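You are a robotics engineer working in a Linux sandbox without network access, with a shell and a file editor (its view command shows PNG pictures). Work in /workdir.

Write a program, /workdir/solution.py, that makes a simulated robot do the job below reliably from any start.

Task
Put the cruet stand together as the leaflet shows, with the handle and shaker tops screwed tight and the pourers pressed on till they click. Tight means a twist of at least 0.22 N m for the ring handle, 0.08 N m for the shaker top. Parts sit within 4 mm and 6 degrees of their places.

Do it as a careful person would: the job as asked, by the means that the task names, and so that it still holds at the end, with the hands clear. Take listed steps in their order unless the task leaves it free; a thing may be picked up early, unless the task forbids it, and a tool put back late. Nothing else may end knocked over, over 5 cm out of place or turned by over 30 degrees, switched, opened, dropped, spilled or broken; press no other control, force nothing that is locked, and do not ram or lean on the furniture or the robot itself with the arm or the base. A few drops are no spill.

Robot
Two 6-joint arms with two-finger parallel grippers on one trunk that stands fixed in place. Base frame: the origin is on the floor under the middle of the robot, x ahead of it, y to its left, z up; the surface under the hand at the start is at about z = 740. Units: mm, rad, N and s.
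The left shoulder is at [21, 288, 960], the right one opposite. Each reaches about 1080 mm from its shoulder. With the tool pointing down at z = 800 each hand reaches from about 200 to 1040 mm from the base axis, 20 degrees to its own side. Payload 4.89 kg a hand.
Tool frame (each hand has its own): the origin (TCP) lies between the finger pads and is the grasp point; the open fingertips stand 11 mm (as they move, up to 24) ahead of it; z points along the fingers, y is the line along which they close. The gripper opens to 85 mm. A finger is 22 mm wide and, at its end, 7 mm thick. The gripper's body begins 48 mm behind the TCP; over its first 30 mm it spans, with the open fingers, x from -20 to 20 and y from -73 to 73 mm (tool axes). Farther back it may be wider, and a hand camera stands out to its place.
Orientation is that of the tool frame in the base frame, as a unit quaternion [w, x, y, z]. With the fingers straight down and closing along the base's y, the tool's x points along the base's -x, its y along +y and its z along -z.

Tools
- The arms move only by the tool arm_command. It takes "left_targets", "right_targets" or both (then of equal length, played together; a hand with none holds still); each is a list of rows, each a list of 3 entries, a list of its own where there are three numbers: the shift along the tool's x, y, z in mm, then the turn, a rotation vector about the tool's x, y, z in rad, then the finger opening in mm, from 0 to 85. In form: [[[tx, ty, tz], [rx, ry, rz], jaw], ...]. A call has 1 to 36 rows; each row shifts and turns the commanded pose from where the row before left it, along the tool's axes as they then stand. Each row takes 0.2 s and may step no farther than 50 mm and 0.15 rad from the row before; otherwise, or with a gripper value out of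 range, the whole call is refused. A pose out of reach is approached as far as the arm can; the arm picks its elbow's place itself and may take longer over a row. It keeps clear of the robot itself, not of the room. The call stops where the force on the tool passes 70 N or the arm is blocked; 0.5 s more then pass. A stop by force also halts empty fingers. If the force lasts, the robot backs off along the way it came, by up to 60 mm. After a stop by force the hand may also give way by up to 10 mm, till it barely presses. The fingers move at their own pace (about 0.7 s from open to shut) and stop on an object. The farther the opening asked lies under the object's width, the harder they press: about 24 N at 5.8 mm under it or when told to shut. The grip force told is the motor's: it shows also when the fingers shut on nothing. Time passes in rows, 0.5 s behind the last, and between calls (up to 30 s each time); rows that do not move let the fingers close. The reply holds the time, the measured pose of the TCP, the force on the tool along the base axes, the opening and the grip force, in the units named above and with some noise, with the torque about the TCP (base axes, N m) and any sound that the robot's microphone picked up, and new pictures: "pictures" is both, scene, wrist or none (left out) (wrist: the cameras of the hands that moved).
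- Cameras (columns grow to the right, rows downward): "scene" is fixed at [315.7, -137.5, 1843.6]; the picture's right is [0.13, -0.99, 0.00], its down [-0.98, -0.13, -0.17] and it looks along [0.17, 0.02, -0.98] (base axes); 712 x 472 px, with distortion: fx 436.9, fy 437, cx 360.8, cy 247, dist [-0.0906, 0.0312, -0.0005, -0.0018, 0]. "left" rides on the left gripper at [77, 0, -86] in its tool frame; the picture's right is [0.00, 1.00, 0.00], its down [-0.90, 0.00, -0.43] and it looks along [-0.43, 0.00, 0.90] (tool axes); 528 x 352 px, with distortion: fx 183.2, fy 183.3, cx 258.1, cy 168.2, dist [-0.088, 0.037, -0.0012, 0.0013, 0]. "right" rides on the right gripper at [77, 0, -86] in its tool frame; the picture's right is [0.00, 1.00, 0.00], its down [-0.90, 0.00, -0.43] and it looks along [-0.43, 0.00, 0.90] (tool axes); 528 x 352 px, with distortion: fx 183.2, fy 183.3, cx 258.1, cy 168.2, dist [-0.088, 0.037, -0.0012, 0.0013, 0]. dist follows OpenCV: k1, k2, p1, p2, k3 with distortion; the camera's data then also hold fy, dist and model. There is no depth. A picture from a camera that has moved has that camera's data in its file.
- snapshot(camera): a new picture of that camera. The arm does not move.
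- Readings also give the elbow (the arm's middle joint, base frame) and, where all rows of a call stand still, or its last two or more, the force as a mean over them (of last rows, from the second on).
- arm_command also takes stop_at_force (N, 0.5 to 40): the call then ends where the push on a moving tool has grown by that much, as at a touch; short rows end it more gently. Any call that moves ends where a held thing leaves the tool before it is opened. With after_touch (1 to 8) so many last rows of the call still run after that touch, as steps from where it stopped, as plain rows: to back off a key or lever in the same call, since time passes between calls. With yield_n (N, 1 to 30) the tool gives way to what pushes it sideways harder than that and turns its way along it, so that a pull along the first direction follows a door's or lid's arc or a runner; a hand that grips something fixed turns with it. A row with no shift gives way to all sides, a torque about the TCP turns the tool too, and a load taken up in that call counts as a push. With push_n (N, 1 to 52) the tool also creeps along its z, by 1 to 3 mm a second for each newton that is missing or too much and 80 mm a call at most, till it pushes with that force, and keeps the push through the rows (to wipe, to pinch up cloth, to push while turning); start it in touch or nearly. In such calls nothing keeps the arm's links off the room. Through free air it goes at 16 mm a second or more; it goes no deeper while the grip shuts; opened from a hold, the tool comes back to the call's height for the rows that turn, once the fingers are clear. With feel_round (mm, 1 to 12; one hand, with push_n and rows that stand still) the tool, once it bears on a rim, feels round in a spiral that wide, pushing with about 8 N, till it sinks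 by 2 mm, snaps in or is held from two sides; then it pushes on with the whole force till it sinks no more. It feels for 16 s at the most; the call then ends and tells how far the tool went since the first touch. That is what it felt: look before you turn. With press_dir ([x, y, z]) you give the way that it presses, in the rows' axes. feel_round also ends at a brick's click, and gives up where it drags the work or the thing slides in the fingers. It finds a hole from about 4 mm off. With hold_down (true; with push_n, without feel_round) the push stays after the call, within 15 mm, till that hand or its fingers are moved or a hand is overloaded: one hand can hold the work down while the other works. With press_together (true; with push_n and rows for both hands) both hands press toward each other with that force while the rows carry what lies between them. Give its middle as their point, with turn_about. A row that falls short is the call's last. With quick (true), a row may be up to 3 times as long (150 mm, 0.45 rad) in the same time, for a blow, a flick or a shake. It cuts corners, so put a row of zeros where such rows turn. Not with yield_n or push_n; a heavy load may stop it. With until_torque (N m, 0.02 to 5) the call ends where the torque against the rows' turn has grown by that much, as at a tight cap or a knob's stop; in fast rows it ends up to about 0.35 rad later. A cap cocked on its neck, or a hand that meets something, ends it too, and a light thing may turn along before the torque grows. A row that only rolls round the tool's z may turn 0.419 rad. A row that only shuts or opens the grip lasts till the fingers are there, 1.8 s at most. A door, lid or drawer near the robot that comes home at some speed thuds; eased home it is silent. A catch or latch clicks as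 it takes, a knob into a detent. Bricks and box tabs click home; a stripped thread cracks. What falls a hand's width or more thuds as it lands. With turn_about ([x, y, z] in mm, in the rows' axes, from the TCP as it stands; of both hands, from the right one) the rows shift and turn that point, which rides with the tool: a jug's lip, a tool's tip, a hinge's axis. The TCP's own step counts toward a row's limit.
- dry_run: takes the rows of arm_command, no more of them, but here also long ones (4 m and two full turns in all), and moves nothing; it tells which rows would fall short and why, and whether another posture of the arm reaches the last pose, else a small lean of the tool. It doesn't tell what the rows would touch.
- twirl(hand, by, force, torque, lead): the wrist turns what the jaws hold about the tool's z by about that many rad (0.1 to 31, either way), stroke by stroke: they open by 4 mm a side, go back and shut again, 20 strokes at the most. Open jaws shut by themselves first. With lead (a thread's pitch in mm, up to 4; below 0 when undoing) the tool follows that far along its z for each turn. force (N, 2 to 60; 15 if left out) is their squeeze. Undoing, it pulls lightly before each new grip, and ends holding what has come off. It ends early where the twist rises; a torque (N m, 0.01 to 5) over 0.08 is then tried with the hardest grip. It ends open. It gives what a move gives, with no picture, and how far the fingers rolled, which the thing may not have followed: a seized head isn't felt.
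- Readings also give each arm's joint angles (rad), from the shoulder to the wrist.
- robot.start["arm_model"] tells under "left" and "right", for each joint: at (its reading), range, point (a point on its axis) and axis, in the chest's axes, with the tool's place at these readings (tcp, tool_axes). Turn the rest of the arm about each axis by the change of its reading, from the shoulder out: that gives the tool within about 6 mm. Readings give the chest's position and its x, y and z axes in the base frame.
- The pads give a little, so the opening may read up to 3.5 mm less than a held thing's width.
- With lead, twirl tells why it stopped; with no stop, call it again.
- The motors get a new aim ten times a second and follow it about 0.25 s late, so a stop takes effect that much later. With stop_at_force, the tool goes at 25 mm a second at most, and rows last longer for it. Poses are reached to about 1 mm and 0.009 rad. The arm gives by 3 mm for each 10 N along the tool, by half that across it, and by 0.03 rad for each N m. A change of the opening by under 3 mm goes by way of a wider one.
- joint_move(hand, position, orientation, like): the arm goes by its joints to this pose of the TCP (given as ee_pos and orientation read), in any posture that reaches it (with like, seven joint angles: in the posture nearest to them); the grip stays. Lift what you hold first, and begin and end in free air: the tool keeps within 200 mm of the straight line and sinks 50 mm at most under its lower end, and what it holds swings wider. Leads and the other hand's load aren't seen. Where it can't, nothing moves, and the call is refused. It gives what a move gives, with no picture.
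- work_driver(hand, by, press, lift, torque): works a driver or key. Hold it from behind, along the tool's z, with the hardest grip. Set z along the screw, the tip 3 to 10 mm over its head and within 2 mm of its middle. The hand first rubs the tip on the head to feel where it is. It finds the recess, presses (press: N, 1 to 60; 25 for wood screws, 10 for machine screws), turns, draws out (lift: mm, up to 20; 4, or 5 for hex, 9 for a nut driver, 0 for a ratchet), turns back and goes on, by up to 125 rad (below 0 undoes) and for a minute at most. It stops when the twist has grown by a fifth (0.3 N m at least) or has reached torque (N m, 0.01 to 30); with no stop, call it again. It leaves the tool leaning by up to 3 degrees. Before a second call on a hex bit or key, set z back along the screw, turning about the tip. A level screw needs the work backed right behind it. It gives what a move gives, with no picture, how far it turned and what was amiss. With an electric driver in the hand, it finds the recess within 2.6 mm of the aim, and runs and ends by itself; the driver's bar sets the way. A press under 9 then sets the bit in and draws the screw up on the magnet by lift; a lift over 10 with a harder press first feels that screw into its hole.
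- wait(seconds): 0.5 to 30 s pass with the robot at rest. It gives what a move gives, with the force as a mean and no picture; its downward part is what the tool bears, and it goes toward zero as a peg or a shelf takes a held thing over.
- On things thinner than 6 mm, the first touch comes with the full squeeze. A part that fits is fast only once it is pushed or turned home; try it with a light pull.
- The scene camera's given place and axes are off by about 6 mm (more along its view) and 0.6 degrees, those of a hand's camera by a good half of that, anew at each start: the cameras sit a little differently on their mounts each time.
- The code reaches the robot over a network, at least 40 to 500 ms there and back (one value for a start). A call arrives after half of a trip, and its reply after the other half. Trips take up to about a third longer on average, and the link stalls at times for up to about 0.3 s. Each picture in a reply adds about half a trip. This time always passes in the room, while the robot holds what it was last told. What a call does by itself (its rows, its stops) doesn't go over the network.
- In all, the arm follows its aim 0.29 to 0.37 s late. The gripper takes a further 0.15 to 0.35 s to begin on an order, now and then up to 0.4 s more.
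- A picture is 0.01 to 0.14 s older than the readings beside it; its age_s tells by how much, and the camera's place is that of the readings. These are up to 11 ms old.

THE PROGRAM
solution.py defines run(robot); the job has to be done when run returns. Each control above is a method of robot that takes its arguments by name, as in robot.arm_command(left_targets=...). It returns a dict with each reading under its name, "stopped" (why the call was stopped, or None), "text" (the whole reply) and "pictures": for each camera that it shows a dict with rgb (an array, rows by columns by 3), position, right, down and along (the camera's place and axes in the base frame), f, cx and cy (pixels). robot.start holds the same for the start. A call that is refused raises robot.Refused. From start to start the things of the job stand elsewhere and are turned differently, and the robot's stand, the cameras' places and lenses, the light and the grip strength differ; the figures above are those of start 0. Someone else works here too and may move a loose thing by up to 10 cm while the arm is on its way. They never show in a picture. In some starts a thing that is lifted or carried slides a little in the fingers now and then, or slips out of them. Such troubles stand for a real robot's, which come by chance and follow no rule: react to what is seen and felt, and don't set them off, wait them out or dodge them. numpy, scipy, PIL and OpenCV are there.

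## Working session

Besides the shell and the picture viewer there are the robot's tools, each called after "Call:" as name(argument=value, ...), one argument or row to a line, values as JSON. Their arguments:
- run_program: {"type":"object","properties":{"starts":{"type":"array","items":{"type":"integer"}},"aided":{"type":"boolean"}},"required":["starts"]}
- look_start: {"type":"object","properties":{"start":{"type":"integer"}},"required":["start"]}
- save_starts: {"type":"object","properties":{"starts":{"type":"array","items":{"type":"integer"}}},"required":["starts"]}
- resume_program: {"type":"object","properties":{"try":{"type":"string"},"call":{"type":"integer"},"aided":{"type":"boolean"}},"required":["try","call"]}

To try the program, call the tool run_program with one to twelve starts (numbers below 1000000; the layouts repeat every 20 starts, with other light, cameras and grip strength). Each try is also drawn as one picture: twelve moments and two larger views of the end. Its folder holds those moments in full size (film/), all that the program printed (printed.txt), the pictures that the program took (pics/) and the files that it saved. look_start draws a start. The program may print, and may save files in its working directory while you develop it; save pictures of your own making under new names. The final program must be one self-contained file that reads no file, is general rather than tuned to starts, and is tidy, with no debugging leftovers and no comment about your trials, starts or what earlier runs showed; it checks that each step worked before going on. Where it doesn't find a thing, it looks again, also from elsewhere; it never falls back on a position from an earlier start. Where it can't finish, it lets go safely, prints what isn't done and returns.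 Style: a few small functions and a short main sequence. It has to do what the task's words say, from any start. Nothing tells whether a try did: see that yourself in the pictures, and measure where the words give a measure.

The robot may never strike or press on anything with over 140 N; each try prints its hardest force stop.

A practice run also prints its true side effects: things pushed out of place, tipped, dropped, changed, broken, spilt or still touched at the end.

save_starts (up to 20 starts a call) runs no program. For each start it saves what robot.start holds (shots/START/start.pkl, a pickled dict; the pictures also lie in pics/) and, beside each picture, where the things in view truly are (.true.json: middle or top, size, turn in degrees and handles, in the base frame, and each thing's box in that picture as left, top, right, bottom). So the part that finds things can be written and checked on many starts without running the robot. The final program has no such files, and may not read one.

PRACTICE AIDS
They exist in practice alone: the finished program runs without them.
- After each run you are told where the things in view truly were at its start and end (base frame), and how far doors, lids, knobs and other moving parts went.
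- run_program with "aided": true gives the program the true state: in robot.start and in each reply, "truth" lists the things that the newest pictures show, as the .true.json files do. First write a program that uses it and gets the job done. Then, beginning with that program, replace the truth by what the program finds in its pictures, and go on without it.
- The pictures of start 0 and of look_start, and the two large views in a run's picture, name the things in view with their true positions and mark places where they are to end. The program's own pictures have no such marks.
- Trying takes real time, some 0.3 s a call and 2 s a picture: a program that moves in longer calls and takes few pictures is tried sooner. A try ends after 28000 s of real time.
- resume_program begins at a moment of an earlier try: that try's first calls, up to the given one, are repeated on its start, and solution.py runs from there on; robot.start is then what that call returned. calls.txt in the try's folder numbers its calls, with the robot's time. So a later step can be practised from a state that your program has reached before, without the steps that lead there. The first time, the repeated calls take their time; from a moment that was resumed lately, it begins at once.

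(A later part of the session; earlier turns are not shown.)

View /workdir/tmp/a.png

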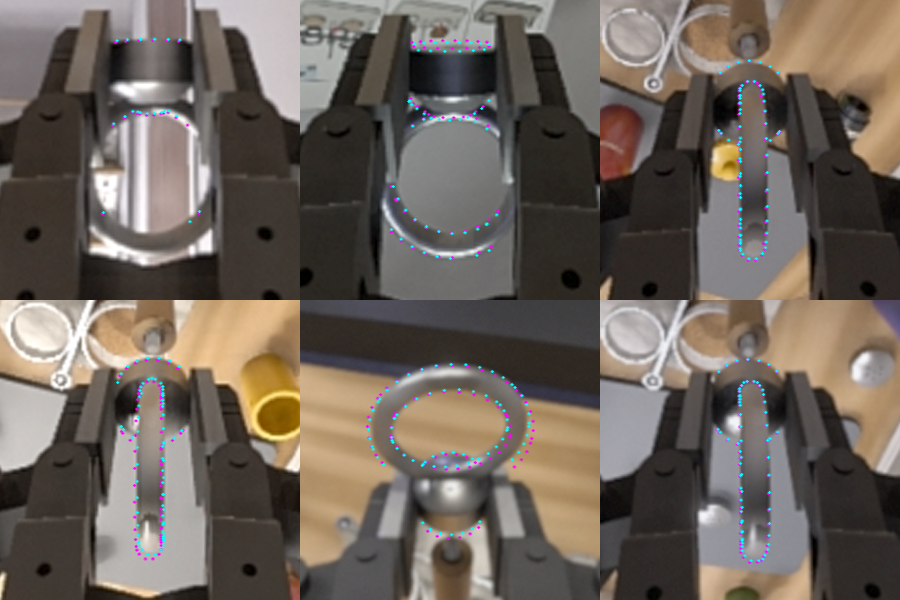

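```bash
cd /workdir; ls; wc -l src/*.py; awk 'length>120' src/*.py | head; ls runs | tail -20
```

```text
__pycache__
dev
mk.sh
pics
runs
shots
solution.py
src
start0
tmp
   93 src/10_head.py
  242 src/20_shapes.py
   57 src/25_arm.py
  163 src/30_views.py
  111 src/40_calib.py
  147 src/45_find.py
  191 src/50_plan.py
  117 src/60_hand.py
  345 src/70_room.py
  403 src/80_job.py
 1869 total
027_start220
027_start221
027_start222
027_start224
027_start226
027_start229
027_start230
027_start231
027_start233
027_start235
027_start237
027_start238
028_start102
028_start13
028_start230
028_start238
028_start306
028_start307
028_start313
028_start316
```

```bash
cd /workdir; cat src/10_head.py src/20_shapes.py src/25_arm.py
```

```text
"""Puts the cruet stand together as its leaflet shows.

The hand cameras are calibrated on the leaflet, the parts are found by fitting their outlines to several
pictures, and each part is then picked, checked in the hand, lowered by feel, fastened and checked in its place.
Lengths are in mm, angles in rad, forces in N; a pose is a 4 x 4 matrix.
"""
from collections import Counter
from contextlib import suppress
from copy import copy
from dataclasses import dataclass
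from functools import lru_cache
from itertools import combinations, islice, product

import cv2
import numpy as np
from scipy.optimize import least_squares, linprog
from scipy.spatial.transform import Rotation

TABLE = 740.0
MAT = 9.0
X, Y, Z = np.eye(3)
DEG = np.pi / 180


class Trouble(Exception):
    """A step did not go as planned."""


# ---------------------------------------------------------------------------------------------- poses

def turn(vector):
    return Rotation.from_rotvec(vector).as_matrix()


def turn_vector(axes):
    return Rotation.from_matrix(axes).as_rotvec()


def pose(place=(0, 0, 0), axes=np.eye(3)):
    T = np.eye(4)
    T[:3, :3], T[:3, 3] = axes, place
    return T


def spin(angle):
    return pose(axes=turn(Z * angle))


def shifted(T, by):
    return pose(T[:3, 3] + by, T[:3, :3])


def apply(T, points):
    return (np.reshape(points, (-1, 3)) @ T[:3, :3].T + T[:3, 3]).reshape(np.shape(points))


def inverse(T):
    return pose(-T[:3, 3] @ T[:3, :3], T[:3, :3].T)


def length(v):
    return np.sqrt(np.einsum("...i,...i", v, v))


def unit(v):
    return v / np.maximum(length(v), 1e-9)[..., None]


def wrap(angle):
    return (angle + np.pi) % (2 * np.pi) - np.pi


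def swing(a, b):
    """The turn vector of the least turn that takes direction a to direction b."""
    across = np.cross(a, b)
    return unit(across) * np.arctan2(length(across), a @ b)


def lean_of(T):
    return np.arccos(np.clip(T[2, 2], -1, 1))


def upright(T, about):
    return pose(apply(T, about), turn(swing(T[:3, 2], Z)) @ T[:3, :3]) @ pose(-about)


def standing(T, place):
    """The upright pose at a place with the heading of T."""
    return pose(place, upright(T, 0 * Z)[:3, :3])


def angle_between(A, B):
    return length(turn_vector(A[:3, :3].T @ B[:3, :3]))
# --------------------------------------------------------------------------------------------- shapes

class Lathe:
    """A solid of revolution, given by its section as (radius, height) corners, counter-clockwise."""
    CELL = 0.25

    def __init__(self, section, place=(0, 0, 0), axes=np.eye(3)):
        self.T = pose(place, axes)
        a = np.array(section, float)
        side = np.roll(a, -1, 0) - a
        normal = unit(side[:, ::-1] * [1, -1])
        real = a[:, 0] + a[:, 0] + side[:, 0] > 0
        self.low, self.high = np.array([0, a[:, 1].min() - 8]), a.max(0) + 8
        cells = np.stack(np.meshgrid(*map(np.arange, self.low, self.high + 1, [self.CELL] * 2), indexing="ij"), -1)
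        to = cells[:, :, None] - a[real]
        along = np.clip((to * side[real]).sum(-1) / length(side[real]) ** 2, 0, 1)
        inside = cv2.fillPoly(np.zeros(cells.shape[:2], np.uint8),
                              [np.int32((a - self.low)[:, ::-1] / self.CELL)], 1)
        self.field = length(to - along[..., None] * side[real]).min(-1) * (1 - 2.0 * inside)
        self.flanks = np.array([[*(a[i] + side[i] * (k + 0.5) / n), *normal[i]] for i in np.flatnonzero(real)
                                for n in [int(length(side[i]) / 3) + 1] for k in range(n) if abs(normal[i, 0]) > 0.05])
        corners = []
        for (r, z), before, after in zip(a, np.roll(normal, 1, 0), normal):
            t = np.linspace(0, 2 * np.pi, max(14, int(r * 1.8)), endpoint=False) + z
            out = np.c_[np.cos(t), np.sin(t), 0 * t]
            if r > 0:
                corners.append([out * r + Z * z, np.cross(Z, out)] + [out * n[0] + Z * n[1] for n in (before, after)])
        self.corners = [np.concatenate(c) for c in zip(*corners)]

    def distance(self, points):
        r, z = np.sqrt(points[..., 0] ** 2 + points[..., 1] ** 2), points[..., 2]
        near_r, near_z = np.minimum(r, self.high[0]), np.minimum(np.maximum(z, self.low[1]), self.high[1])
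        near = self.field[np.int32(near_r / self.CELL + 0.5), np.int32((near_z - self.low[1]) / self.CELL + 0.5)]
        beyond = np.sqrt((r - near_r) ** 2 + (z - near_z) ** 2)
        return np.where(beyond > 0, np.sqrt((near - 8) ** 2 + (beyond + 8) ** 2), near)

    def grazing(self, eye):
        """Points where the eye's rays graze the flanks, and the normals there."""
        r, z, nr, nz = self.flanks.T
        cosine = (r - nz * (eye[2] - z) / nr) / max(np.hypot(*eye[:2]), 1e-6)
        r, z, nr, nz, cosine = (np.tile(v[abs(cosine) < 0.98], 2) for v in (r, z, nr, nz, cosine))
        t = np.arctan2(eye[1], eye[0]) + np.arccos(cosine) * np.repeat([1, -1], len(r) // 2)
        return np.c_[r * np.cos(t), r * np.sin(t), z], np.c_[nr * np.cos(t), nr * np.sin(t), nz]


class Slab:
    """A plate with rounded corners, about the middle of its underside."""

    def __init__(self, size, rounding=0.5, place=(0, 0, 0), axes=np.eye(3)):
        self.T = pose(place, axes)
        self.core, self.rounding, self.height = np.array(size[:2]) / 2 - rounding, rounding, size[2]
        rim, out = [], []
        for quarter in range(4):
            t = (quarter + np.linspace(0, 1, int(rounding / 2) + 2)) * np.pi / 2
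            a, b = (self.core * np.sign([np.cos(u), np.sin(u)]) for u in t.mean() + [0, np.pi / 2])
            n = int(length(b - a) / 4) + 2
            normals = np.c_[np.cos(t), np.sin(t)][list(range(1, len(t) - 1)) + [-1] * n]
            rim += list(np.vstack([np.tile(a, (len(t) - 2, 1)), np.linspace(a, b, n)]) + rounding * normals)
            out += list(normals)
        rim, out = np.pad(rim, ((0, 0), (0, 1))), np.pad(out, ((0, 0), (0, 1)))
        up = np.tile(Z, (len(rim), 1))
        self.corners = [np.vstack(pair) for pair in
                        ((rim, rim + Z * self.height), [np.cross(Z, out)] * 2, (-up, out), (out, up))]

    def distance(self, points):
        def box(a, b):
            return np.sqrt(np.maximum(a, 0) ** 2 + np.maximum(b, 0) ** 2) + np.minimum(np.maximum(a, b), 0)

        side = box(abs(points[..., 0]) - self.core[0], abs(points[..., 1]) - self.core[1]) - self.rounding
        return box(side, abs(points[..., 2] - self.height / 2) - self.height / 2)

    def grazing(self, eye):
        return np.zeros((0, 3)), np.zeros((0, 3))


class Shape:
    """A union of solids, with the headings and leans (degrees) to try it in and how sharp its edges look."""

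    def __init__(self, *solids, headings=(0,), falls=(), sharpness=0.6):
        self.solids, self.headings, self.falls, self.sharpness = solids, headings, falls, sharpness
        self.points = np.vstack([apply(s.T, s.corners[0]) for s in solids])
        self.middle = (self.points.min(0) + self.points.max(0)) / 2
        self.half = self.points.max(0) - self.middle
        self.reach = length(self.points - self.middle).max()
        self.height, self.girth = self.points[:, 2].max(), length(self.points[:, :2]).max()

    def distance(self, points):
        return np.min([s.distance(apply(inverse(s.T), points)) for s in self.solids], 0)

    def edges(self, eye):
        """Points on the edges that face the eye, and the outward direction across each edge as it is seen."""
        points, normals = [], []
        for solid in self.solids:
            local = apply(inverse(solid.T), eye)
            p, tangent, before, after = solid.corners
            facing = np.array([((local - p) * n).sum(1) > 0 for n in (before, after)])
            sharp = (before * after).sum(1) < 0.7
            convex = (np.cross(before, after) * tangent).sum(1) < 0
            keep = np.where(facing[0] == facing[1], facing[0] & sharp, convex)
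            across = unit(np.cross(tangent, local - p))
            across *= np.where((across * (before + after)).sum(1) < 0, -1, 1)[:, None]
            graze, normal = solid.grazing(local)
            points.append(apply(solid.T, np.vstack([p[keep], graze])))
            normals.append(np.vstack([across[keep], normal]) @ solid.T[:3, :3].T)
        return np.vstack(points), np.vstack(normals)


def tube(inner, outer, low, high, x=0.0, y=0.0):
    return Lathe([(inner, low), (outer, low), (outer, high), (inner, high)], (x, y, 0))


def torus(radius, thickness, place, axes=np.eye(3)):
    t = np.arange(10) * np.pi / 5
    return Lathe(np.c_[radius + thickness * np.cos(t), thickness * np.sin(t)], place, axes)


def cup(inner, outer, height):
    return Lathe([(0, 0), (outer, 0), (outer, height), (inner, height), (inner, 4), (0, 4)])


def post(x, y, thick, thin, height):
    return Lathe([(0, DECK), (thick, DECK), (thick, SHELF), (thin, SHELF), (thin, height), (0, height)], (x, y, 0))


# The stand, in the frame of its base: x along it, y toward the back, z up from the table.
DECK, SHELF = 20.0, 48.0
BAR_Y, BACK_Y, POT_Y, SHAKER_Y = -3.3, 24.3, -29.8, -26.0
POST_X, CRUET_X, SHAKER_X = 94.0, 52.0, 66.0

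BASE = Shape(Slab((205.5, 125, DECK - 0.8), 20), post(0, BACK_Y, 6.5, 2.9, 153),
             *[post(s * POST_X, BAR_Y, 5, 2.5, 56.5) for s in (-1, 1)],
             *[torus(28.8, 1.3, (s * CRUET_X, BACK_Y, DECK + 0.8)) for s in (-1, 1)],
             headings=range(0, 360, 10))
GALLERY = Shape(Slab((176, 4, 8), place=(0, BAR_Y, 0)), Slab((4, 19, 8), place=(0, BAR_Y + 11, 0)),
                tube(4.2, 8.5, 0, 10, 0, BACK_Y), tube(22.2, 25, 0, 8, 0, POT_Y),
                *[tube(*size, s * x, y) for s in (-1, 1) for size, x, y in (
                    ((3.7, 7, 0, 10), POST_X, BAR_Y), ((24.2, 27, 0, 8), CRUET_X, BACK_Y),
                    ((18.2, 21, 0, 8), SHAKER_X, SHAKER_Y))], headings=range(0, 360, 8), sharpness=0.53)
COASTER = Shape(tube(0, 26.5, 0, 9), falls=(15,), sharpness=0.53)
STEM = Shape(tube(3.7, 9, 0, 85), falls=(90,))
HANDLE = Shape(Lathe([(0, 0), (12, 0), (12, 11), (10, 15), (6, 18), (0, 19)]),
               torus(19, 3, (0, 0, 34), turn(X * np.pi / 2)), headings=range(0, 180, 20), falls=(102,), sharpness=0.5)
POT = Shape(cup(17.5, 21, 54), falls=(22, 90, 180))
LINER = Shape(cup(13.5, 16.5, 64), falls=(22, 90, 180))
LID = Shape(Lathe([(0, 8), (17.3, 8), (17.3, 0), (21, 0), (21, 12), (14, 15), (5, 16.5), (7, 24.5), (4, 28), (0, 28)]),
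            falls=(20, 100, 135))
SHAKER = Shape(Lathe([(0, 0), (17, 0), (17, 62), (14.2, 62), (14.2, 70), (11, 70), (11, 4), (0, 4)]),
               falls=(22, 90, 180))
TOP = Shape(Lathe([(0, 8), (14.8, 8), (14.8, 0), (17.5, 0), (17.5, 11), (13, 13.3), (7, 14.6), (0, 15)]),
            falls=(20, 90, 180), sharpness=0.5)
CRUET = Shape(Lathe([(0, 0), (23, 0), (23, 60), (22.3, 65), (20.5, 70), (18, 75), (14.8, 80), (12, 85), (12, 90),
                     (9, 90), (9, 102), (6.5, 102), (6.5, 80), (0, 80)]), falls=(22, 90))
POURER = Shape(Lathe([(0, 10), (9.8, 10), (9.8, 0), (13.5, 0), (13.5, 14), (4, 17), (2.5, 40), (0, 40)]),
               falls=(20, 90, 108))
BOARD = Shape(Slab((280, 230, MAT), 15), headings=range(0, 180, 5), sharpness=0.72)
# The leaflet's printed card, and the same with the space that its stand takes.
CARD = Shape(Slab((420, 300, 1), 1, (0, 156, 0)))
LEAFLET = Shape(Slab((425, 314, 7), 1, (0, 153, -5)), Slab((396, 314, 120), 1, (0, 153, -120)))


@dataclass(eq=False)
class Thing:
    """Something in the room, with its pose once that is known and the places where a close look did not show it."""
    name: str
    shape: Shape
    colour: str = None
    T: np.ndarray = None
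    refuted: tuple = ()

    @property
    def middle(self):
        return apply(self.T, self.shape.middle)

    @property
    def points(self):
        return apply(self.T, self.shape.points)

    @property
    def bounds(self):
        spread = abs(self.T[:3, :3]) @ self.shape.half
        return self.middle - spread, self.middle + spread

    def distance(self, points):
        return self.shape.distance(apply(inverse(self.T), points))


def laden(thing, load):
    """A thing and what stands on it, as one."""
    solids = list(thing.shape.solids)
    for other in load:
        for solid in map(copy, other.shape.solids):
            solid.T = inverse(thing.T) @ other.T @ solid.T
            solids.append(solid)
    return Thing(thing.name, Shape(*solids, headings=thing.shape.headings), thing.colour, thing.T) if load else thing


def clearance(things, points, limit=60.0):
    """How far each point is from the things, up to a limit."""
    free = np.zeros(points.shape[:-1]) + limit
    x, y, z = np.moveaxis(points, -1, 0)
    for thing in things:
        low, high = thing.bounds
        near = (z < high[2] + free) & (x > low[0] - free) & (x < high[0] + free) & (y > low[1] - free) \
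            & (y < high[1] + free) | (free < 0)
        if near.any():
            free[near] = np.minimum(free[near], thing.distance(points[near]))
    return free


# ---------------------------------------------------------------------------------- the hand and the arm

DOWN = np.diag([-1.0, 1.0, -1.0])


def tip_reach(opening):
    """How far the fingertips stand ahead of the tool's origin."""
    return np.interp(opening, [0, 18, 30, 44, 60, 85], [24.2, 24, 23.5, 22, 19, 11])


def beads(a, b, radius, widths=(0,)):
    """Rows of balls (x, y, z, radius) from a to b, side by side along x."""
    n = int(length(np.subtract(b, a)) / radius / 1.2) + 2
    return [[*(p + X * x), radius] for p in np.linspace(a, b, n) for x in widths]


@lru_cache(None)
def hand_balls(opening):
    """The gripper as balls in the tool frame, and the same for its camera and the box opposite that."""
    y, tip = opening / 2, tip_reach(opening)
    knee = (0, np.interp(opening, [0, 85], [55, 63]), np.interp(opening, [0, 85], [-64, -87]))
    finger = np.array(
        beads((0, y + 3.5, tip - 3), (0, y + 3.5, tip - 36), 3.6, (-8, -2.7, 2.7, 8))
        + beads((0, y + 8, tip - 14), (0, y + 10, tip - 38), 4.5, (-3.5, 3.5))
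        + beads((0, y + 7.5, tip - 45), (0, 13, -77), 6.5, (-13, 0, 13))
        + beads((0, y + 12, tip - 45), (0, y + 24, tip - 51), 7, (-7, 7))
        + beads((0, y + 24, tip - 51), knee, 7, (-7, 7)) + beads(knee, (0, 31, -83), 8, (-6, 6)))
    rim = [[28 * np.cos(t), 28 * np.sin(t), -110, 10.5] for t in np.arange(16) * np.pi / 8]
    palm = (beads((0, -14, -56), (0, 14, -56), 8, (-12, 0, 12)) + beads((0, -20, -72), (0, 20, -72), 14, (-7, 7))
            + beads((0, -26, -92), (0, 26, -92), 15, (-6, 6)) + rim + beads((0, 0, -135), (0, 0, -250), 40))
    box = beads((-43, -13, -88), (-43, 13, -88), 6.5, (-6.5, 6.5)) + beads((-43, -7, -104), (-43, 7, -104), 15)
    camera = [[83, 0, -100, 21]] + beads((68, 0, -108), (40, 0, -122), 8)
    return np.vstack([finger, finger * [1, -1, 1, 1], palm]), np.array(box + camera)


def shoulder(sign):
    return np.array([60, sign * 420, 960])


def wrist_axes(place, way, sign):
    """The axes of the elbow and of the middle wrist joint for a tool at a place that points a given way."""
    out = (place - 242 * way - shoulder(sign))[:2]
    heading = np.arctan2(out[1], out[0]) + sign * np.arcsin(134 / max(length(out), 134))
    left = np.array([-np.sin(heading), np.cos(heading), 0])
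    return left, unit(np.cross(way, left))


def aimed(place, way, roll, sign):
    """The pose of a tool whose last joint stands at a given roll."""
    axis = wrist_axes(place, way, sign)[1]
    return pose(place, np.c_[-axis, np.cross(axis, way), way]) @ spin(roll)


def rolled(T, roll, sign):
    return aimed(T[:3, 3], T[:3, 2], roll, sign)


def roll_of(T, sign):
    axis = wrist_axes(T[:3, 3], T[:3, 2], sign)[1]
    return np.arctan2(axis @ T[:3, 1], -axis @ T[:3, 0])


def arm_balls(T, sign):
    """The wrist and forearm as balls for a pose of the tool, or None where that arm does not reach it."""
    left, axis = wrist_axes(T[:3, 3], T[:3, 2], sign)
    start, wrist = shoulder(sign), apply(T, -242 * Z)
    end = wrist - 100 * axis + sign * 134 * left
    reach = length(end - start)
    if length((wrist - start)[:2]) < 290 or not 250 < reach < 806 or abs(roll_of(T, sign)) > 2.82 \
            or abs(T[:3, 2] @ left) > 0.85 or T[2, 2] > -0.2:
        return None
    along = (reach ** 2 + 425 ** 2 - 392 ** 2) / (2 * reach)
    way = unit(end - start)
    elbow = start + along * way + np.sqrt(425 ** 2 - along ** 2) * np.cross(way, left)
    joints = [wrist, wrist - 50 * axis, wrist - 100 * axis, wrist - 100 * axis + sign * 67 * left]
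    return np.c_[np.vstack([joints, np.linspace(end, elbow, 7)]), np.full(11, 58)]


def path(A, B, sign, step):
    """Poses from A, not included, to B that a row can take and that keep the last joint within its range."""
    a, b = (np.r_[T[:3, 3], swing(-Z, T[:3, 2]), roll_of(T, sign)] for T in (A, B))
    count = int(length((b - a)[:3]) / step) + 1
    while True:
        poses = [aimed(v[:3], -turn(v[3:6])[:, 2], v[6], sign) for v in np.linspace(a, b, count + 1)]
        most = max(map(angle_between, poses, poses[1:]))
        if most < 0.145:
            return poses[1:]
        count = int(count * most / 0.14) + 1
        if count > 150:
            raise Trouble("the wrist cannot turn that way")
```

```bash
cd /workdir; cat src/30_views.py src/40_calib.py src/45_find.py
```

```text
# ------------------------------------------------------------------------------------------- pictures

WOOD = np.array([186, 146, 96])
# Redness, yellowness and brightness of each colour once the table is scaled to WOOD, and how much they vary.
COLOURS = {
    "wood": ((0.22, 0.48, 4.9), (0.06, 0.13, 0.6)), "slate": ((0, 0.01, 4.8), (0.04, 0.05, 0.35)),
    "marble": ((0.04, 0.1, 5.4), (0.05, 0.07, 0.3)), "steel": ((0.04, 0.08, 5), (0.07, 0.12, 0.6)),
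    "cork": ((0.27, 0.54, 4.8), (0.04, 0.06, 0.65)), "walnut": ((0.27, 0.56, 4.45), (0.08, 0.13, 0.35)),
    "white": ((0.07, 0.12, 5.2), (0.06, 0.1, 0.35)), "black": ((0.08, 0.12, 3.7), (0.13, 0.25, 0.6)),
    "red": ((0.8, 0.55, 4.45), (0.25, 0.25, 0.5)), "green": ((-0.25, 0.47, 4.5), (0.16, 0.22, 0.5)),
    "yellow": ((0.25, 1.3, 4.8), (0.12, 0.45, 0.6)), "blue": ((0.05, -0.6, 4.2), (0.2, 0.45, 0.6))}


def read(image, pixels):
    """The image's values at pixels of any shape."""
    flat = np.float32(pixels.reshape(-1, 2))
    rows = np.resize(flat, (len(flat) // 256 + 1, 256, 2))
    values = cv2.remap(image, rows, None, cv2.INTER_LINEAR, borderMode=cv2.BORDER_REPLICATE)
    return values.reshape(-1, *image.shape[2:])[:len(flat)].reshape(pixels.shape[:-1] + image.shape[2:])


def blur(image, sigma):
    return cv2.GaussianBlur(image, (0, 0), sigma)


def likeness(tints, colour):
    """From 1 where a tint is that colour down to 0."""
    mean, spread = COLOURS[colour]
    return 1 / (1 + (length((tints - mean) / spread) / 1.5) ** 4)


def telltale(tints, colour):
    """Below one where tints speak against white, black or blue, which glossy sides make much alike."""
    light, blue = np.median(tints[:, 2]) - 4.6, -0.2 - np.percentile(tints[:, 1], 30)
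    return np.interp({"white": light, "black": min(-light, -blue), "blue": blue}.get(colour, 0), [-0.15, 0], [0.3, 1])


def edge_field(lab):
    """Edge strength from 0 to 1 times the cosine and sine of twice the direction across the edge."""
    dx, dy = (cv2.Sobel(lab, -1, *order, scale=1 / 8) * np.float32([1, 1.3, 1.3]) for order in ((1, 0), (0, 1)))
    field = np.dstack([(dx * dx - dy * dy).sum(2), 2 * (dx * dy).sum(2)]) / (0.035 * lab[..., :1] + 1.5) ** 2
    return field / (1 + length(field))[..., None]


class View:
    """A picture from a hand camera, with the tool's pose, the camera's mount on it and its colour gains."""

    def __init__(self, picture, tool, opening, mount, gain=1.0):
        self.picture, self.tool, self.opening = picture, tool, opening
        self.rgb, self.warp = picture["rgb"], np.array(picture["dist"], float)
        self.lens = np.array([[picture["f"], 0, picture["cx"]], [0, picture["fy"], picture["cy"]], [0, 0, 1]])
        self.lab = blur(cv2.cvtColor(np.float32(self.rgb / 255), cv2.COLOR_RGB2Lab), 0.6)
        red, green, blue = np.log(np.float32(self.rgb * gain + 12)).transpose(2, 0, 1)
        self.tint = np.dstack([red - green, (red + green) / 2 - blue, (red + green + blue) / 3])
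        self.T = tool @ mount
        self.eye = self.T[:3, 3]
        self.open = self.mask(opening)
        self.plain = np.ones_like(self.open)
        self.field = edge_field(self.lab) * self.open[..., None]

    def project(self, points):
        p = np.float32(self.T[:3, :3].T @ points.reshape(-1, 3).T - (self.eye @ self.T[:3, :3])[:, None])
        x, y = np.minimum(np.maximum(p[:2] / np.maximum(p[2], 1e-3), -2.5), 2.5)
        (k1, k2, p1, p2), ((fx, _, cx), (_, fy, cy)) = self.warp[:4].tolist(), self.lens[:2].tolist()
        r = x * x + y * y
        grow = 1 + r * (k1 + k2 * r) + 2 * (p1 * y + p2 * x)
        pixels = np.stack([(x * grow + p2 * r) * fx + cx, (y * grow + p1 * r) * fy + cy], -1)
        return pixels.reshape(points.shape[:-1] + (2,))

    def rays(self, pixels):
        """Directions in the camera's own axes."""
        flat = cv2.undistortPointsIter(np.float64(pixels).reshape(-1, 1, 2), self.lens, self.warp, None, None,
                                       (cv2.TERM_CRITERIA_COUNT, 12, 0))[:, 0]
        return unit(np.c_[flat, np.ones(len(flat))])

    def cover(self, mask, points):
        """Clears the part of a mask that the points span."""
        points = points[unit(points - self.eye) @ self.T[:3, 2] > 0.1]
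        if len(points):
            cv2.fillConvexPoly(mask, cv2.convexHull(np.int32(np.rint(self.project(points)))), 0)

    def mask(self, opening):
        """One where the picture shows the room, zero on the gripper and along the border."""
        mask = np.pad(np.ones(np.subtract(self.rgb.shape[:2], 6), np.uint8), 3)
        balls = hand_balls(round(opening))[0]
        t = np.arange(12)[:, None] * np.pi / 6
        for middle, radius in zip(apply(self.tool, balls[:, :3]), balls[:, 3]):
            ray = unit(middle - self.eye)
            side = unit(np.cross(ray, self.T[:3, 0]))
            if ray @ self.T[:3, 2] > 0.2:
                self.cover(mask, middle + (radius * 1.1 + 1) * (side * np.cos(t) + np.cross(ray, side) * np.sin(t)))
        return mask

    def shows(self, points):
        return read(self.open, self.project(points)) > 0

    def pixel_size(self, points):
        return length(points - self.eye) / self.lens[0, 0]

    def edge_match(self, field, points, across, shifts=0):
        """How well an edge field bears out an edge through each point, from -1 to 1."""
        along = np.cross(across, unit(points - self.eye))
        x, y = unit(self.project(points + along) - self.project(points - along)).T
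        return (read(field, self.project(points + shifts)) * np.c_[y * y - x * x, -2 * x * y]).sum(-1)


SIGHT = np.r_[1.5:20:1.5, 20:60:2.5, 60:150:4]


def seen_edges(shape, T, view, others=(), most=1500):
    """The edges of a shape that a view shows, not counting those hidden by itself or by other things."""
    eye = apply(inverse(T), view.eye)
    points, across = shape.edges(eye)
    free = np.flatnonzero(view.shows(apply(T, points)))
    free = free[::len(free) // most + 1]
    points, across = points[free], across[free]
    lines = (points + 0.4 * across)[:, None] + unit(eye - points)[:, None] * SIGHT[SIGHT < 2 * shape.reach, None]
    free = shape.distance(lines).min(1) > -0.15
    points, across = apply(T, points[free]), across[free] @ T[:3, :3].T
    lines = points[:, None] + unit(view.eye - points)[:, None] * SIGHT[1:, None]
    free = clearance(others, lines, 1.0).min(1) > -0.15
    return points[free], across[free]


def contrast(view, points, across, offsets):
    """How strongly the colour changes across edges, from 0 to 1, at offsets given in pixels."""
    step = across * view.pixel_size(points)[:, None]
    middle = view.project(points)
    pixels = middle[:, None] + (view.project(points + step) - middle)[:, None] * offsets[:, None]
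    half = (view.project(points + step * 0.6) - middle)[:, None]
    a, b = read(view.lab, pixels - half), read(view.lab, pixels + half)
    change = length((a - b) * [1, 1.3, 1.3]) / (0.02 * (a[..., 0] + b[..., 0]) + 2)
    return change / (1 + change)


def fit(shape, T, views, others=(), slack=(5, 5, 5, 0.1, 0.1, 0.1), reaches=(3, 2, 1.3, 1), frame=None):
    """Moves a pose till the shape's edges lie on those in the views. The slack tells how freely it may move along
    and turn about the axes of a frame; without one, those of the room at the shape's middle."""
    free = np.kron(np.eye(2), np.eye(3) if frame is None else frame[:3, :3]) * slack
    offsets, moved = np.arange(-7, 7.1, 0.5), np.zeros(6)
    for reach in reaches:
        middle, rows, strength = apply(T, shape.middle) if frame is None else frame[:3, 3], [], []
        for view in views:
            points, across = seen_edges(shape, T, view, others)
            rows.append(np.c_[across, np.cross(points - middle, across)] @ free / view.pixel_size(points)[:, None])
            strength.append(contrast(view, points, across, offsets))
        rows, strength = np.vstack(rows), np.vstack(strength)
        left, centre, right = strength[:, :-2], strength[:, 1:-1], strength[:, 2:]
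        peak = (centre >= left) & (centre > right)
        where = offsets[1:-1] + peak * 0.25 * (left - right) / np.minimum(left - 2 * centre + right, -1e-6)
        step = np.zeros(6)
        for _ in range(6):
            belief = peak * centre ** 2 * np.exp(-0.5 * ((where - (rows @ step)[:, None]) / reach) ** 2)
            weight = belief.sum(1) / (belief.sum(1) + 0.1)
            aim = (belief * where).sum(1) / (belief.sum(1) + 1e-9)
            pull = rows.T * weight * 0.3 / reach ** 2
            step = np.linalg.solve(pull @ rows + np.eye(6), pull @ aim - moved)
        moved += step
        change = free @ step
        T = pose(middle + change[:3], turn(change[3:])) @ pose(-middle) @ T
    return T
# ---------------------------------------------------------------------------- calibrating, and the room

def match_features(views):
    """For every feature that two views share: the views' numbers and the rays in the cameras' axes."""
    sift, found, pairs = cv2.SIFT_create(contrastThreshold=0.015, enable_precise_upscale=True), [], []
    for view in views:
        grey = cv2.cvtColor(view.rgb, cv2.COLOR_RGB2GRAY)
        keys = [k for k in sift.detect(grey, cv2.erode(view.open, np.ones((15, 15)))) if k.size < 7]
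        if len(keys) > 5:
            keys, looks = sift.compute(grey, keys)
            found.append((views.index(view), view.rays([k.pt for k in keys]), looks))
    for (a, rays_a, looks_a), (b, rays_b, looks_b) in combinations(found, 2):
        for best, second in cv2.BFMatcher().knnMatch(looks_a, looks_b, k=2):
            if best.distance < 0.72 * second.distance:
                pairs.append((a, b, rays_a[best.queryIdx], rays_b[best.trainIdx]))
    if len(pairs) < 100:
        raise Trouble("the pictures show too little to calibrate a camera")
    return [np.array(column) for column in zip(*pairs)]


PADS = Shape(*[Slab((22, 37.5, 7), 1, (0, y, -7.75), turn(X * np.pi / 2)) for y in (49.5, -42.5)])
PAD_MIDDLE = (0.17, -0.7)


def find_pads(views, mount):
    """Where the point between the open finger pads lies in the camera's frame."""
    views = [View(view.picture, np.eye(4), view.opening, mount) for view in views[:5]]
    for view in views:
        view.open[:] = 0
        view.open[:int(view.project(np.array([11, 46, -20]))[1])] = 1
    T = fit(PADS, np.eye(4), views, slack=(5, 5, 5, 0, 0, 0), reaches=(3, 2, 1.3, 1, 0.7, 0.7))
    return apply(inverse(mount), T[:3, 3])


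def calibrate(views, told):
    """The camera mount with which the rays of shared features meet, and the points where they meet."""
    a, b, ray_a, ray_b = match_features(views)
    tools = np.array([view.tool for view in views])
    share = (np.bincount(a * len(views) + b)[a * len(views) + b] / 25 + 1) ** -0.5

    def mount(x):
        return told @ pose(x[:3], turn(x[3:] * DEG))

    def crossings(x):
        T = tools @ mount(x)
        u, v = (np.einsum("nij,nj->ni", T[k, :3, :3], ray) for k, ray in ((a, ray_a), (b, ray_b)))
        gap, normal = T[b, :3, 3] - T[a, :3, 3], np.cross(u, v)
        miss = (gap * normal).sum(1) / np.hypot(length(np.cross(gap, u)), length(np.cross(gap, v)))
        depth = (np.cross(gap, v) * normal).sum(1) / length(normal) ** 2
        return miss * views[0].lens[0, 0], T[a, :3, 3] + u * depth[:, None], length(normal)

    def errors(x, scale, pads):
        anchor = [] if pads is None else (apply(mount(x), pads)[1:] - PAD_MIDDLE) / 0.15
        return np.r_[np.arctan(crossings(x)[0] / scale) * share * scale / 0.2, x / np.repeat([4, 0.3], 3), anchor]

    x = np.zeros(6)
    for scale in (2, 0.7, 0.3):
        pads = find_pads(views, mount(x)) if scale < 0.5 else None
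        x = least_squares(errors, x, args=(scale, pads)).x
    miss, points, angle = crossings(x)
    return mount(x), points[(abs(miss) < 0.6) & (angle > 0.15)]


def find_leaflet(views, points):
    """The leaflet's pose: in the steep plane on which most features lie, where the views show its edges."""
    points = points[(points[:, 2] > TABLE + 25) & (points[:, 2] < TABLE + 300)]
    trios = points[np.random.default_rng(0).integers(len(points), size=(400, 3))]
    normals = unit(np.cross(trios[:, 1] - trios[:, 0], trios[:, 2] - trios[:, 0]))
    on = abs(points @ normals.T - (trios[:, 0] * normals).sum(1)) < 4
    points = points[on[:, np.argmax(on.sum(0) * (abs(normals[:, 2]) < 0.8) * length(normals))]]
    normal = np.linalg.svd(points - points.mean(0), full_matrices=False)[2][2]
    normal *= -np.sign(normal[0])
    along = unit(np.cross(Z, normal))
    up = np.cross(normal, along)
    low, high = np.percentile(points @ along, [0.5, 99.5])
    foot = points.mean(0) + along * ((low + high) / 2 - points.mean(0) @ along)
    foot += up * (TABLE - foot[2]) / up[2]
    T, shifts = pose(foot, np.c_[along, up, normal]), np.arange(-50, 50)[:, None, None] * along
    match = sum(view.edge_match(view.field, *seen_edges(CARD, T, view), shifts).sum(1) for view in views)
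    return shifted(T, shifts[match.argmax(), 0])


def floor_grid(low, high, step, z):
    return np.stack(np.meshgrid(*map(np.arange, low, high, [step] * 2), [z], indexing="ij"), -1)[:, :, 0]


def colour_gain(views):
    """The gains that bring the table, the yellower half of what lies below the camera, to its usual colour."""
    grid = floor_grid((300, -350), (950, 550), 10, TABLE)
    seen = np.vstack([read(view.rgb, view.project(grid))[view.shows(grid) & (length(grid - view.eye) < 500)]
                      for view in views])
    yellow = (seen[:, 0] + 12.0) / (seen[:, 2] + 12.0)
    return WOOD / np.median(seen[yellow > np.median(yellow)], 0)


def floor_map(views, grid, value):
    """The mean over the views of value(view, pixels) on a grid in the room; near views count most."""
    total, weights = 0, 0.03
    for view in views:
        pixels = view.project(grid)
        weight = read(view.open, pixels) * (250 / np.maximum(length(grid - view.eye), 200)) ** 3
        total, weights = total + weight * value(view, pixels), weights + weight
    return total / weights


def find_table(views):
    """The lowest and the highest x and y of the table top."""
    grid = floor_grid((150, -900), (1300, 1000), 5, TABLE)
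    wood = floor_map(views, grid, lambda view, pixels: likeness(read(view.tint, pixels), "wood")) > 0.5
    x, y = grid[wood.sum(1) > 25, 0, 0], grid[0, wood.sum(0) > 25, 1]
    return np.array([[x.min(), y.min()], [x.max(), y.max()]])


# -------------------------------------------------------------------------------------- finding things

def nearest_views(views, point, count):
    useful = [view for view in views if view.shows(point[None])[0] and 110 < length(view.eye - point) < 650]
    return sorted(useful, key=lambda view: length(view.eye - point))[:count]


def rests(shape, fallen):
    """Turns in which a shape may be at rest: standing, or else leaning or lying."""
    if fallen:
        return [turn(Z * heading) @ turn(X * lean * DEG) for lean in shape.falls
                for heading in np.linspace(0, 2 * np.pi, 8 if lean < 45 else 18 if lean < 180 else 1, endpoint=False)]
    return [turn(Z * heading * DEG) for heading in shape.headings]


def likely_spots(thing, views, fields, grid, allowed, heights, radius):
    """The places where a thing's colour and edges that belong to nothing else come together, best first."""
    def mean(value):
        return allowed * sum(floor_map(views, grid + Z * z, value) for z in heights)

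    size = max(radius / 3, 6) / length(grid[1, 0] - grid[0, 0])
    hope = blur(mean(lambda view, pixels: likeness(read(view.tint, pixels), thing.colour)), size)
    if thing.shape not in (BOARD, BASE):
        edges = mean(lambda view, pixels: length(read(fields[view], pixels)) * (0.2 + 0.8 * read(view.plain, pixels)))
        hope *= blur(edges, 1.5 * size) ** 2
    peaks = (hope == cv2.dilate(hope, np.ones((7, 7)))) & allowed & (hope > 0)
    return grid[peaks][np.argsort(-hope[peaks])]


def scan(shape, turns, spot, views, fields, radius):
    """Tries a shape in each turn at many places round a spot; gives the best score and pose of each turn."""
    step = np.clip(radius / 14.5, 2.5, 6)
    soft = [blur(fields[view], step / 2.2) for view in views]
    shifts = np.vstack([floor_grid((-7 * step,) * 2, (7.1 * step,) * 2, step, z).reshape(-1, 3)
                        for z in ((0, MAT) if step < 4 else (MAT / 2,))])
    for axes in turns:
        T = pose([*(spot - axes @ shape.middle)[:2], spot[2] - (shape.points @ axes[2]).min()], axes)
        score = np.zeros(len(shifts))
        for view, field in zip(views, soft):
            points, across = seen_edges(shape, T, view, most=80)
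            score += view.edge_match(field, points, across, shifts[:, None]).sum(1) / (len(points) + 8)
        yield score.max() / max(len(views), 2.5), shifted(T, shifts[score.argmax()])


def merit(thing, T, views, others, fields=None):
    """About one where the views show a thing's edges and colour at a pose, and how many edges they can show."""
    edge, tints = [], [np.zeros((1, 3))]
    for view in views:
        points, across = seen_edges(thing.shape, T, view, others)
        edge += list(view.edge_match(view.field if fields is None else fields[view], points, across))
        tints.append(read(view.tint, view.project(points - across * 2.5 * view.pixel_size(points)[:, None])))
    count, tints = len(edge) + 10, np.vstack(tints)
    match = min(1.0, likeness(tints, thing.colour).sum() / count / 0.35) ** 0.5 * telltale(tints, thing.colour)
    return sum(edge) / count / thing.shape.sharpness * match, len(edge)


def flipped(shape, T):
    return T @ pose(shape.middle, turn(X * np.pi)) @ pose(-shape.middle)


def hollowness(shape, T, views):
    """Above zero where near views show an inner edge and a dark inside at the mouth of a cup."""
    t = np.arange(36) * np.pi / 18
    mouth, ring = apply(T, Z * shape.height), np.c_[np.cos(t), np.sin(t), 0 * t] @ T[:3, :3].T
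    lip, total = mouth + (shape.girth - 3.3) * ring, 0.0
    for view in views:
        facing = unit(view.eye - mouth) @ T[:3, 2]
        if facing > 0.4 and view.shows(mouth[None])[0] and view.pixel_size(mouth) < 1.4:
            rim, inside = (np.median(read(view.tint, view.project(mouth + radius * ring))[:, 2])
                           for radius in (shape.girth - 2, shape.girth / 2.5))
            total += view.edge_match(view.field, lip, ring).mean() - 0.6 * facing + 0.2 * (rim - inside - 0.38)
    return total


def right_way_round(thing, T, views, others):
    """A fitted pose, or the same end for end where the views speak for that."""
    def support(T):
        worth, count = merit(thing, T, views, others)
        if shape is TOP:
            return hollowness(TOP, flipped(TOP, T), views) if on_side else worth * (1 - 0.08 * T[2, 2])
        if shape in (POT, LINER):
            return hollowness(shape, T, views)
        return (worth - (0.5 if shape is SHAKER else 0.75)) * count

    shape, on_side = thing.shape, abs(T[2, 2]) < 0.5
    close = all(view.pixel_size(T[:3, 3]) < 1.4 for view in views)
    if shape in (POT, LINER, SHAKER) or shape is TOP and close or lean_of(T) > 1 and shape not in (STEM, TOP):
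        return max(T, fit(shape, flipped(shape, T), views, others), key=support)
    return T


def explain(fields, things):
    """Takes the edges of these things out of the views' edge fields, and notes where the leaflet's print is."""
    for view in fields:
        keep = np.ones_like(view.open)
        for thing in things:
            if thing.colour is None:
                view.cover(view.plain, thing.points)
            else:
                for pixel in np.int32(np.rint(view.project(seen_edges(thing.shape, thing.T, view)[0]))):
                    cv2.circle(keep, pixel, 2, 0, -1)
        fields[view] = fields[view] * keep[..., None]


def laid_flat(shape, T, boards):
    """The pose in which a flat thing lies, with its middle as low as the table and the boards let it."""
    T = upright(T, shape.middle)
    middle, feet = apply(T, shape.middle), apply(T, shape.points[shape.points[:, 2] < 0.1]) * (X + Y)
    ground = TABLE + MAT * (clearance(boards, feet + Z * (TABLE + MAT / 2)) < 0)
    slope_x, slope_y, z = linprog(Z, -(feet - middle * (X + Y) + Z), -ground, bounds=(None, None)).x
    return pose([*middle[:2], z + shape.middle[2]], turn([slope_y, -slope_x, 0]) @ T[:3, :3]) @ pose(-shape.middle)


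def could_rest(points, others):
    """Whether a thing with these points neither floats nor sticks in the table or in another thing."""
    low, gaps = points[:, 2].min() - TABLE, clearance(others, points, 10.0)
    return low > -8 and (low < MAT + 8 or gaps.min() < 5) and np.mean(gaps < -2) < 0.05


def search(thing, views, others, fields, area, level=TABLE):
    """The best merit and pose for a thing that rests at about a level within an area."""
    shape, grid, best = thing.shape, floor_grid(*area, 5, level), (0.0, None)
    solid = [other for other in others if other.shape is not BOARD or shape is BOARD]
    allowed = clearance(solid, grid + 12 * Z, 10.0) > 0
    if level > TABLE:
        allowed &= clearance(solid, grid, 30.0) < 30
    for fallen in (False, True)[:1 + bool(shape.falls)]:
        turns, tried, radius = rests(shape, fallen), [], shape.reach if fallen else shape.girth
        heights = [12] if fallen or shape.girth > 50 else np.arange(10, shape.height + 5, 25)
        spots = likely_spots(thing, views, fields, grid, allowed, heights, radius)[:3 + 60 // (len(turns) + 2)]
        for spot in spots:
            found = scan(shape, turns, spot, nearest_views(views, spot + 15 * Z, 4), fields, radius)
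            tried += sorted(found, key=lambda pair: -pair[0])[:3]
        last = [thing.T] * (thing.T is not None and not fallen)
        for T in last + [T for _, T in sorted(tried, key=lambda pair: -pair[0])[:5]]:
            near = nearest_views(views, apply(T, shape.middle), 5)
            T = fit(shape, T, near, others, (6, 6, 4, 0.15, 0.15, 0.1), (3, 2, 2, 1.3, 1)) if near else T
            middle = apply(T, shape.middle)
            if (np.clip(middle[:2], *area) == middle[:2]).all() and could_rest(apply(T, shape.points), solid):
                worth = merit(thing, T, near, others, fields)[0] * (1 - 0.08 * min(lean_of(T), 2))
                worth *= 0.75 ** sum(length(middle - place) < 25 for place in thing.refuted)
                best = max(best, (worth, T), key=lambda pair: pair[0])
            if best[0] > 0.85:
                return best
    return best
```

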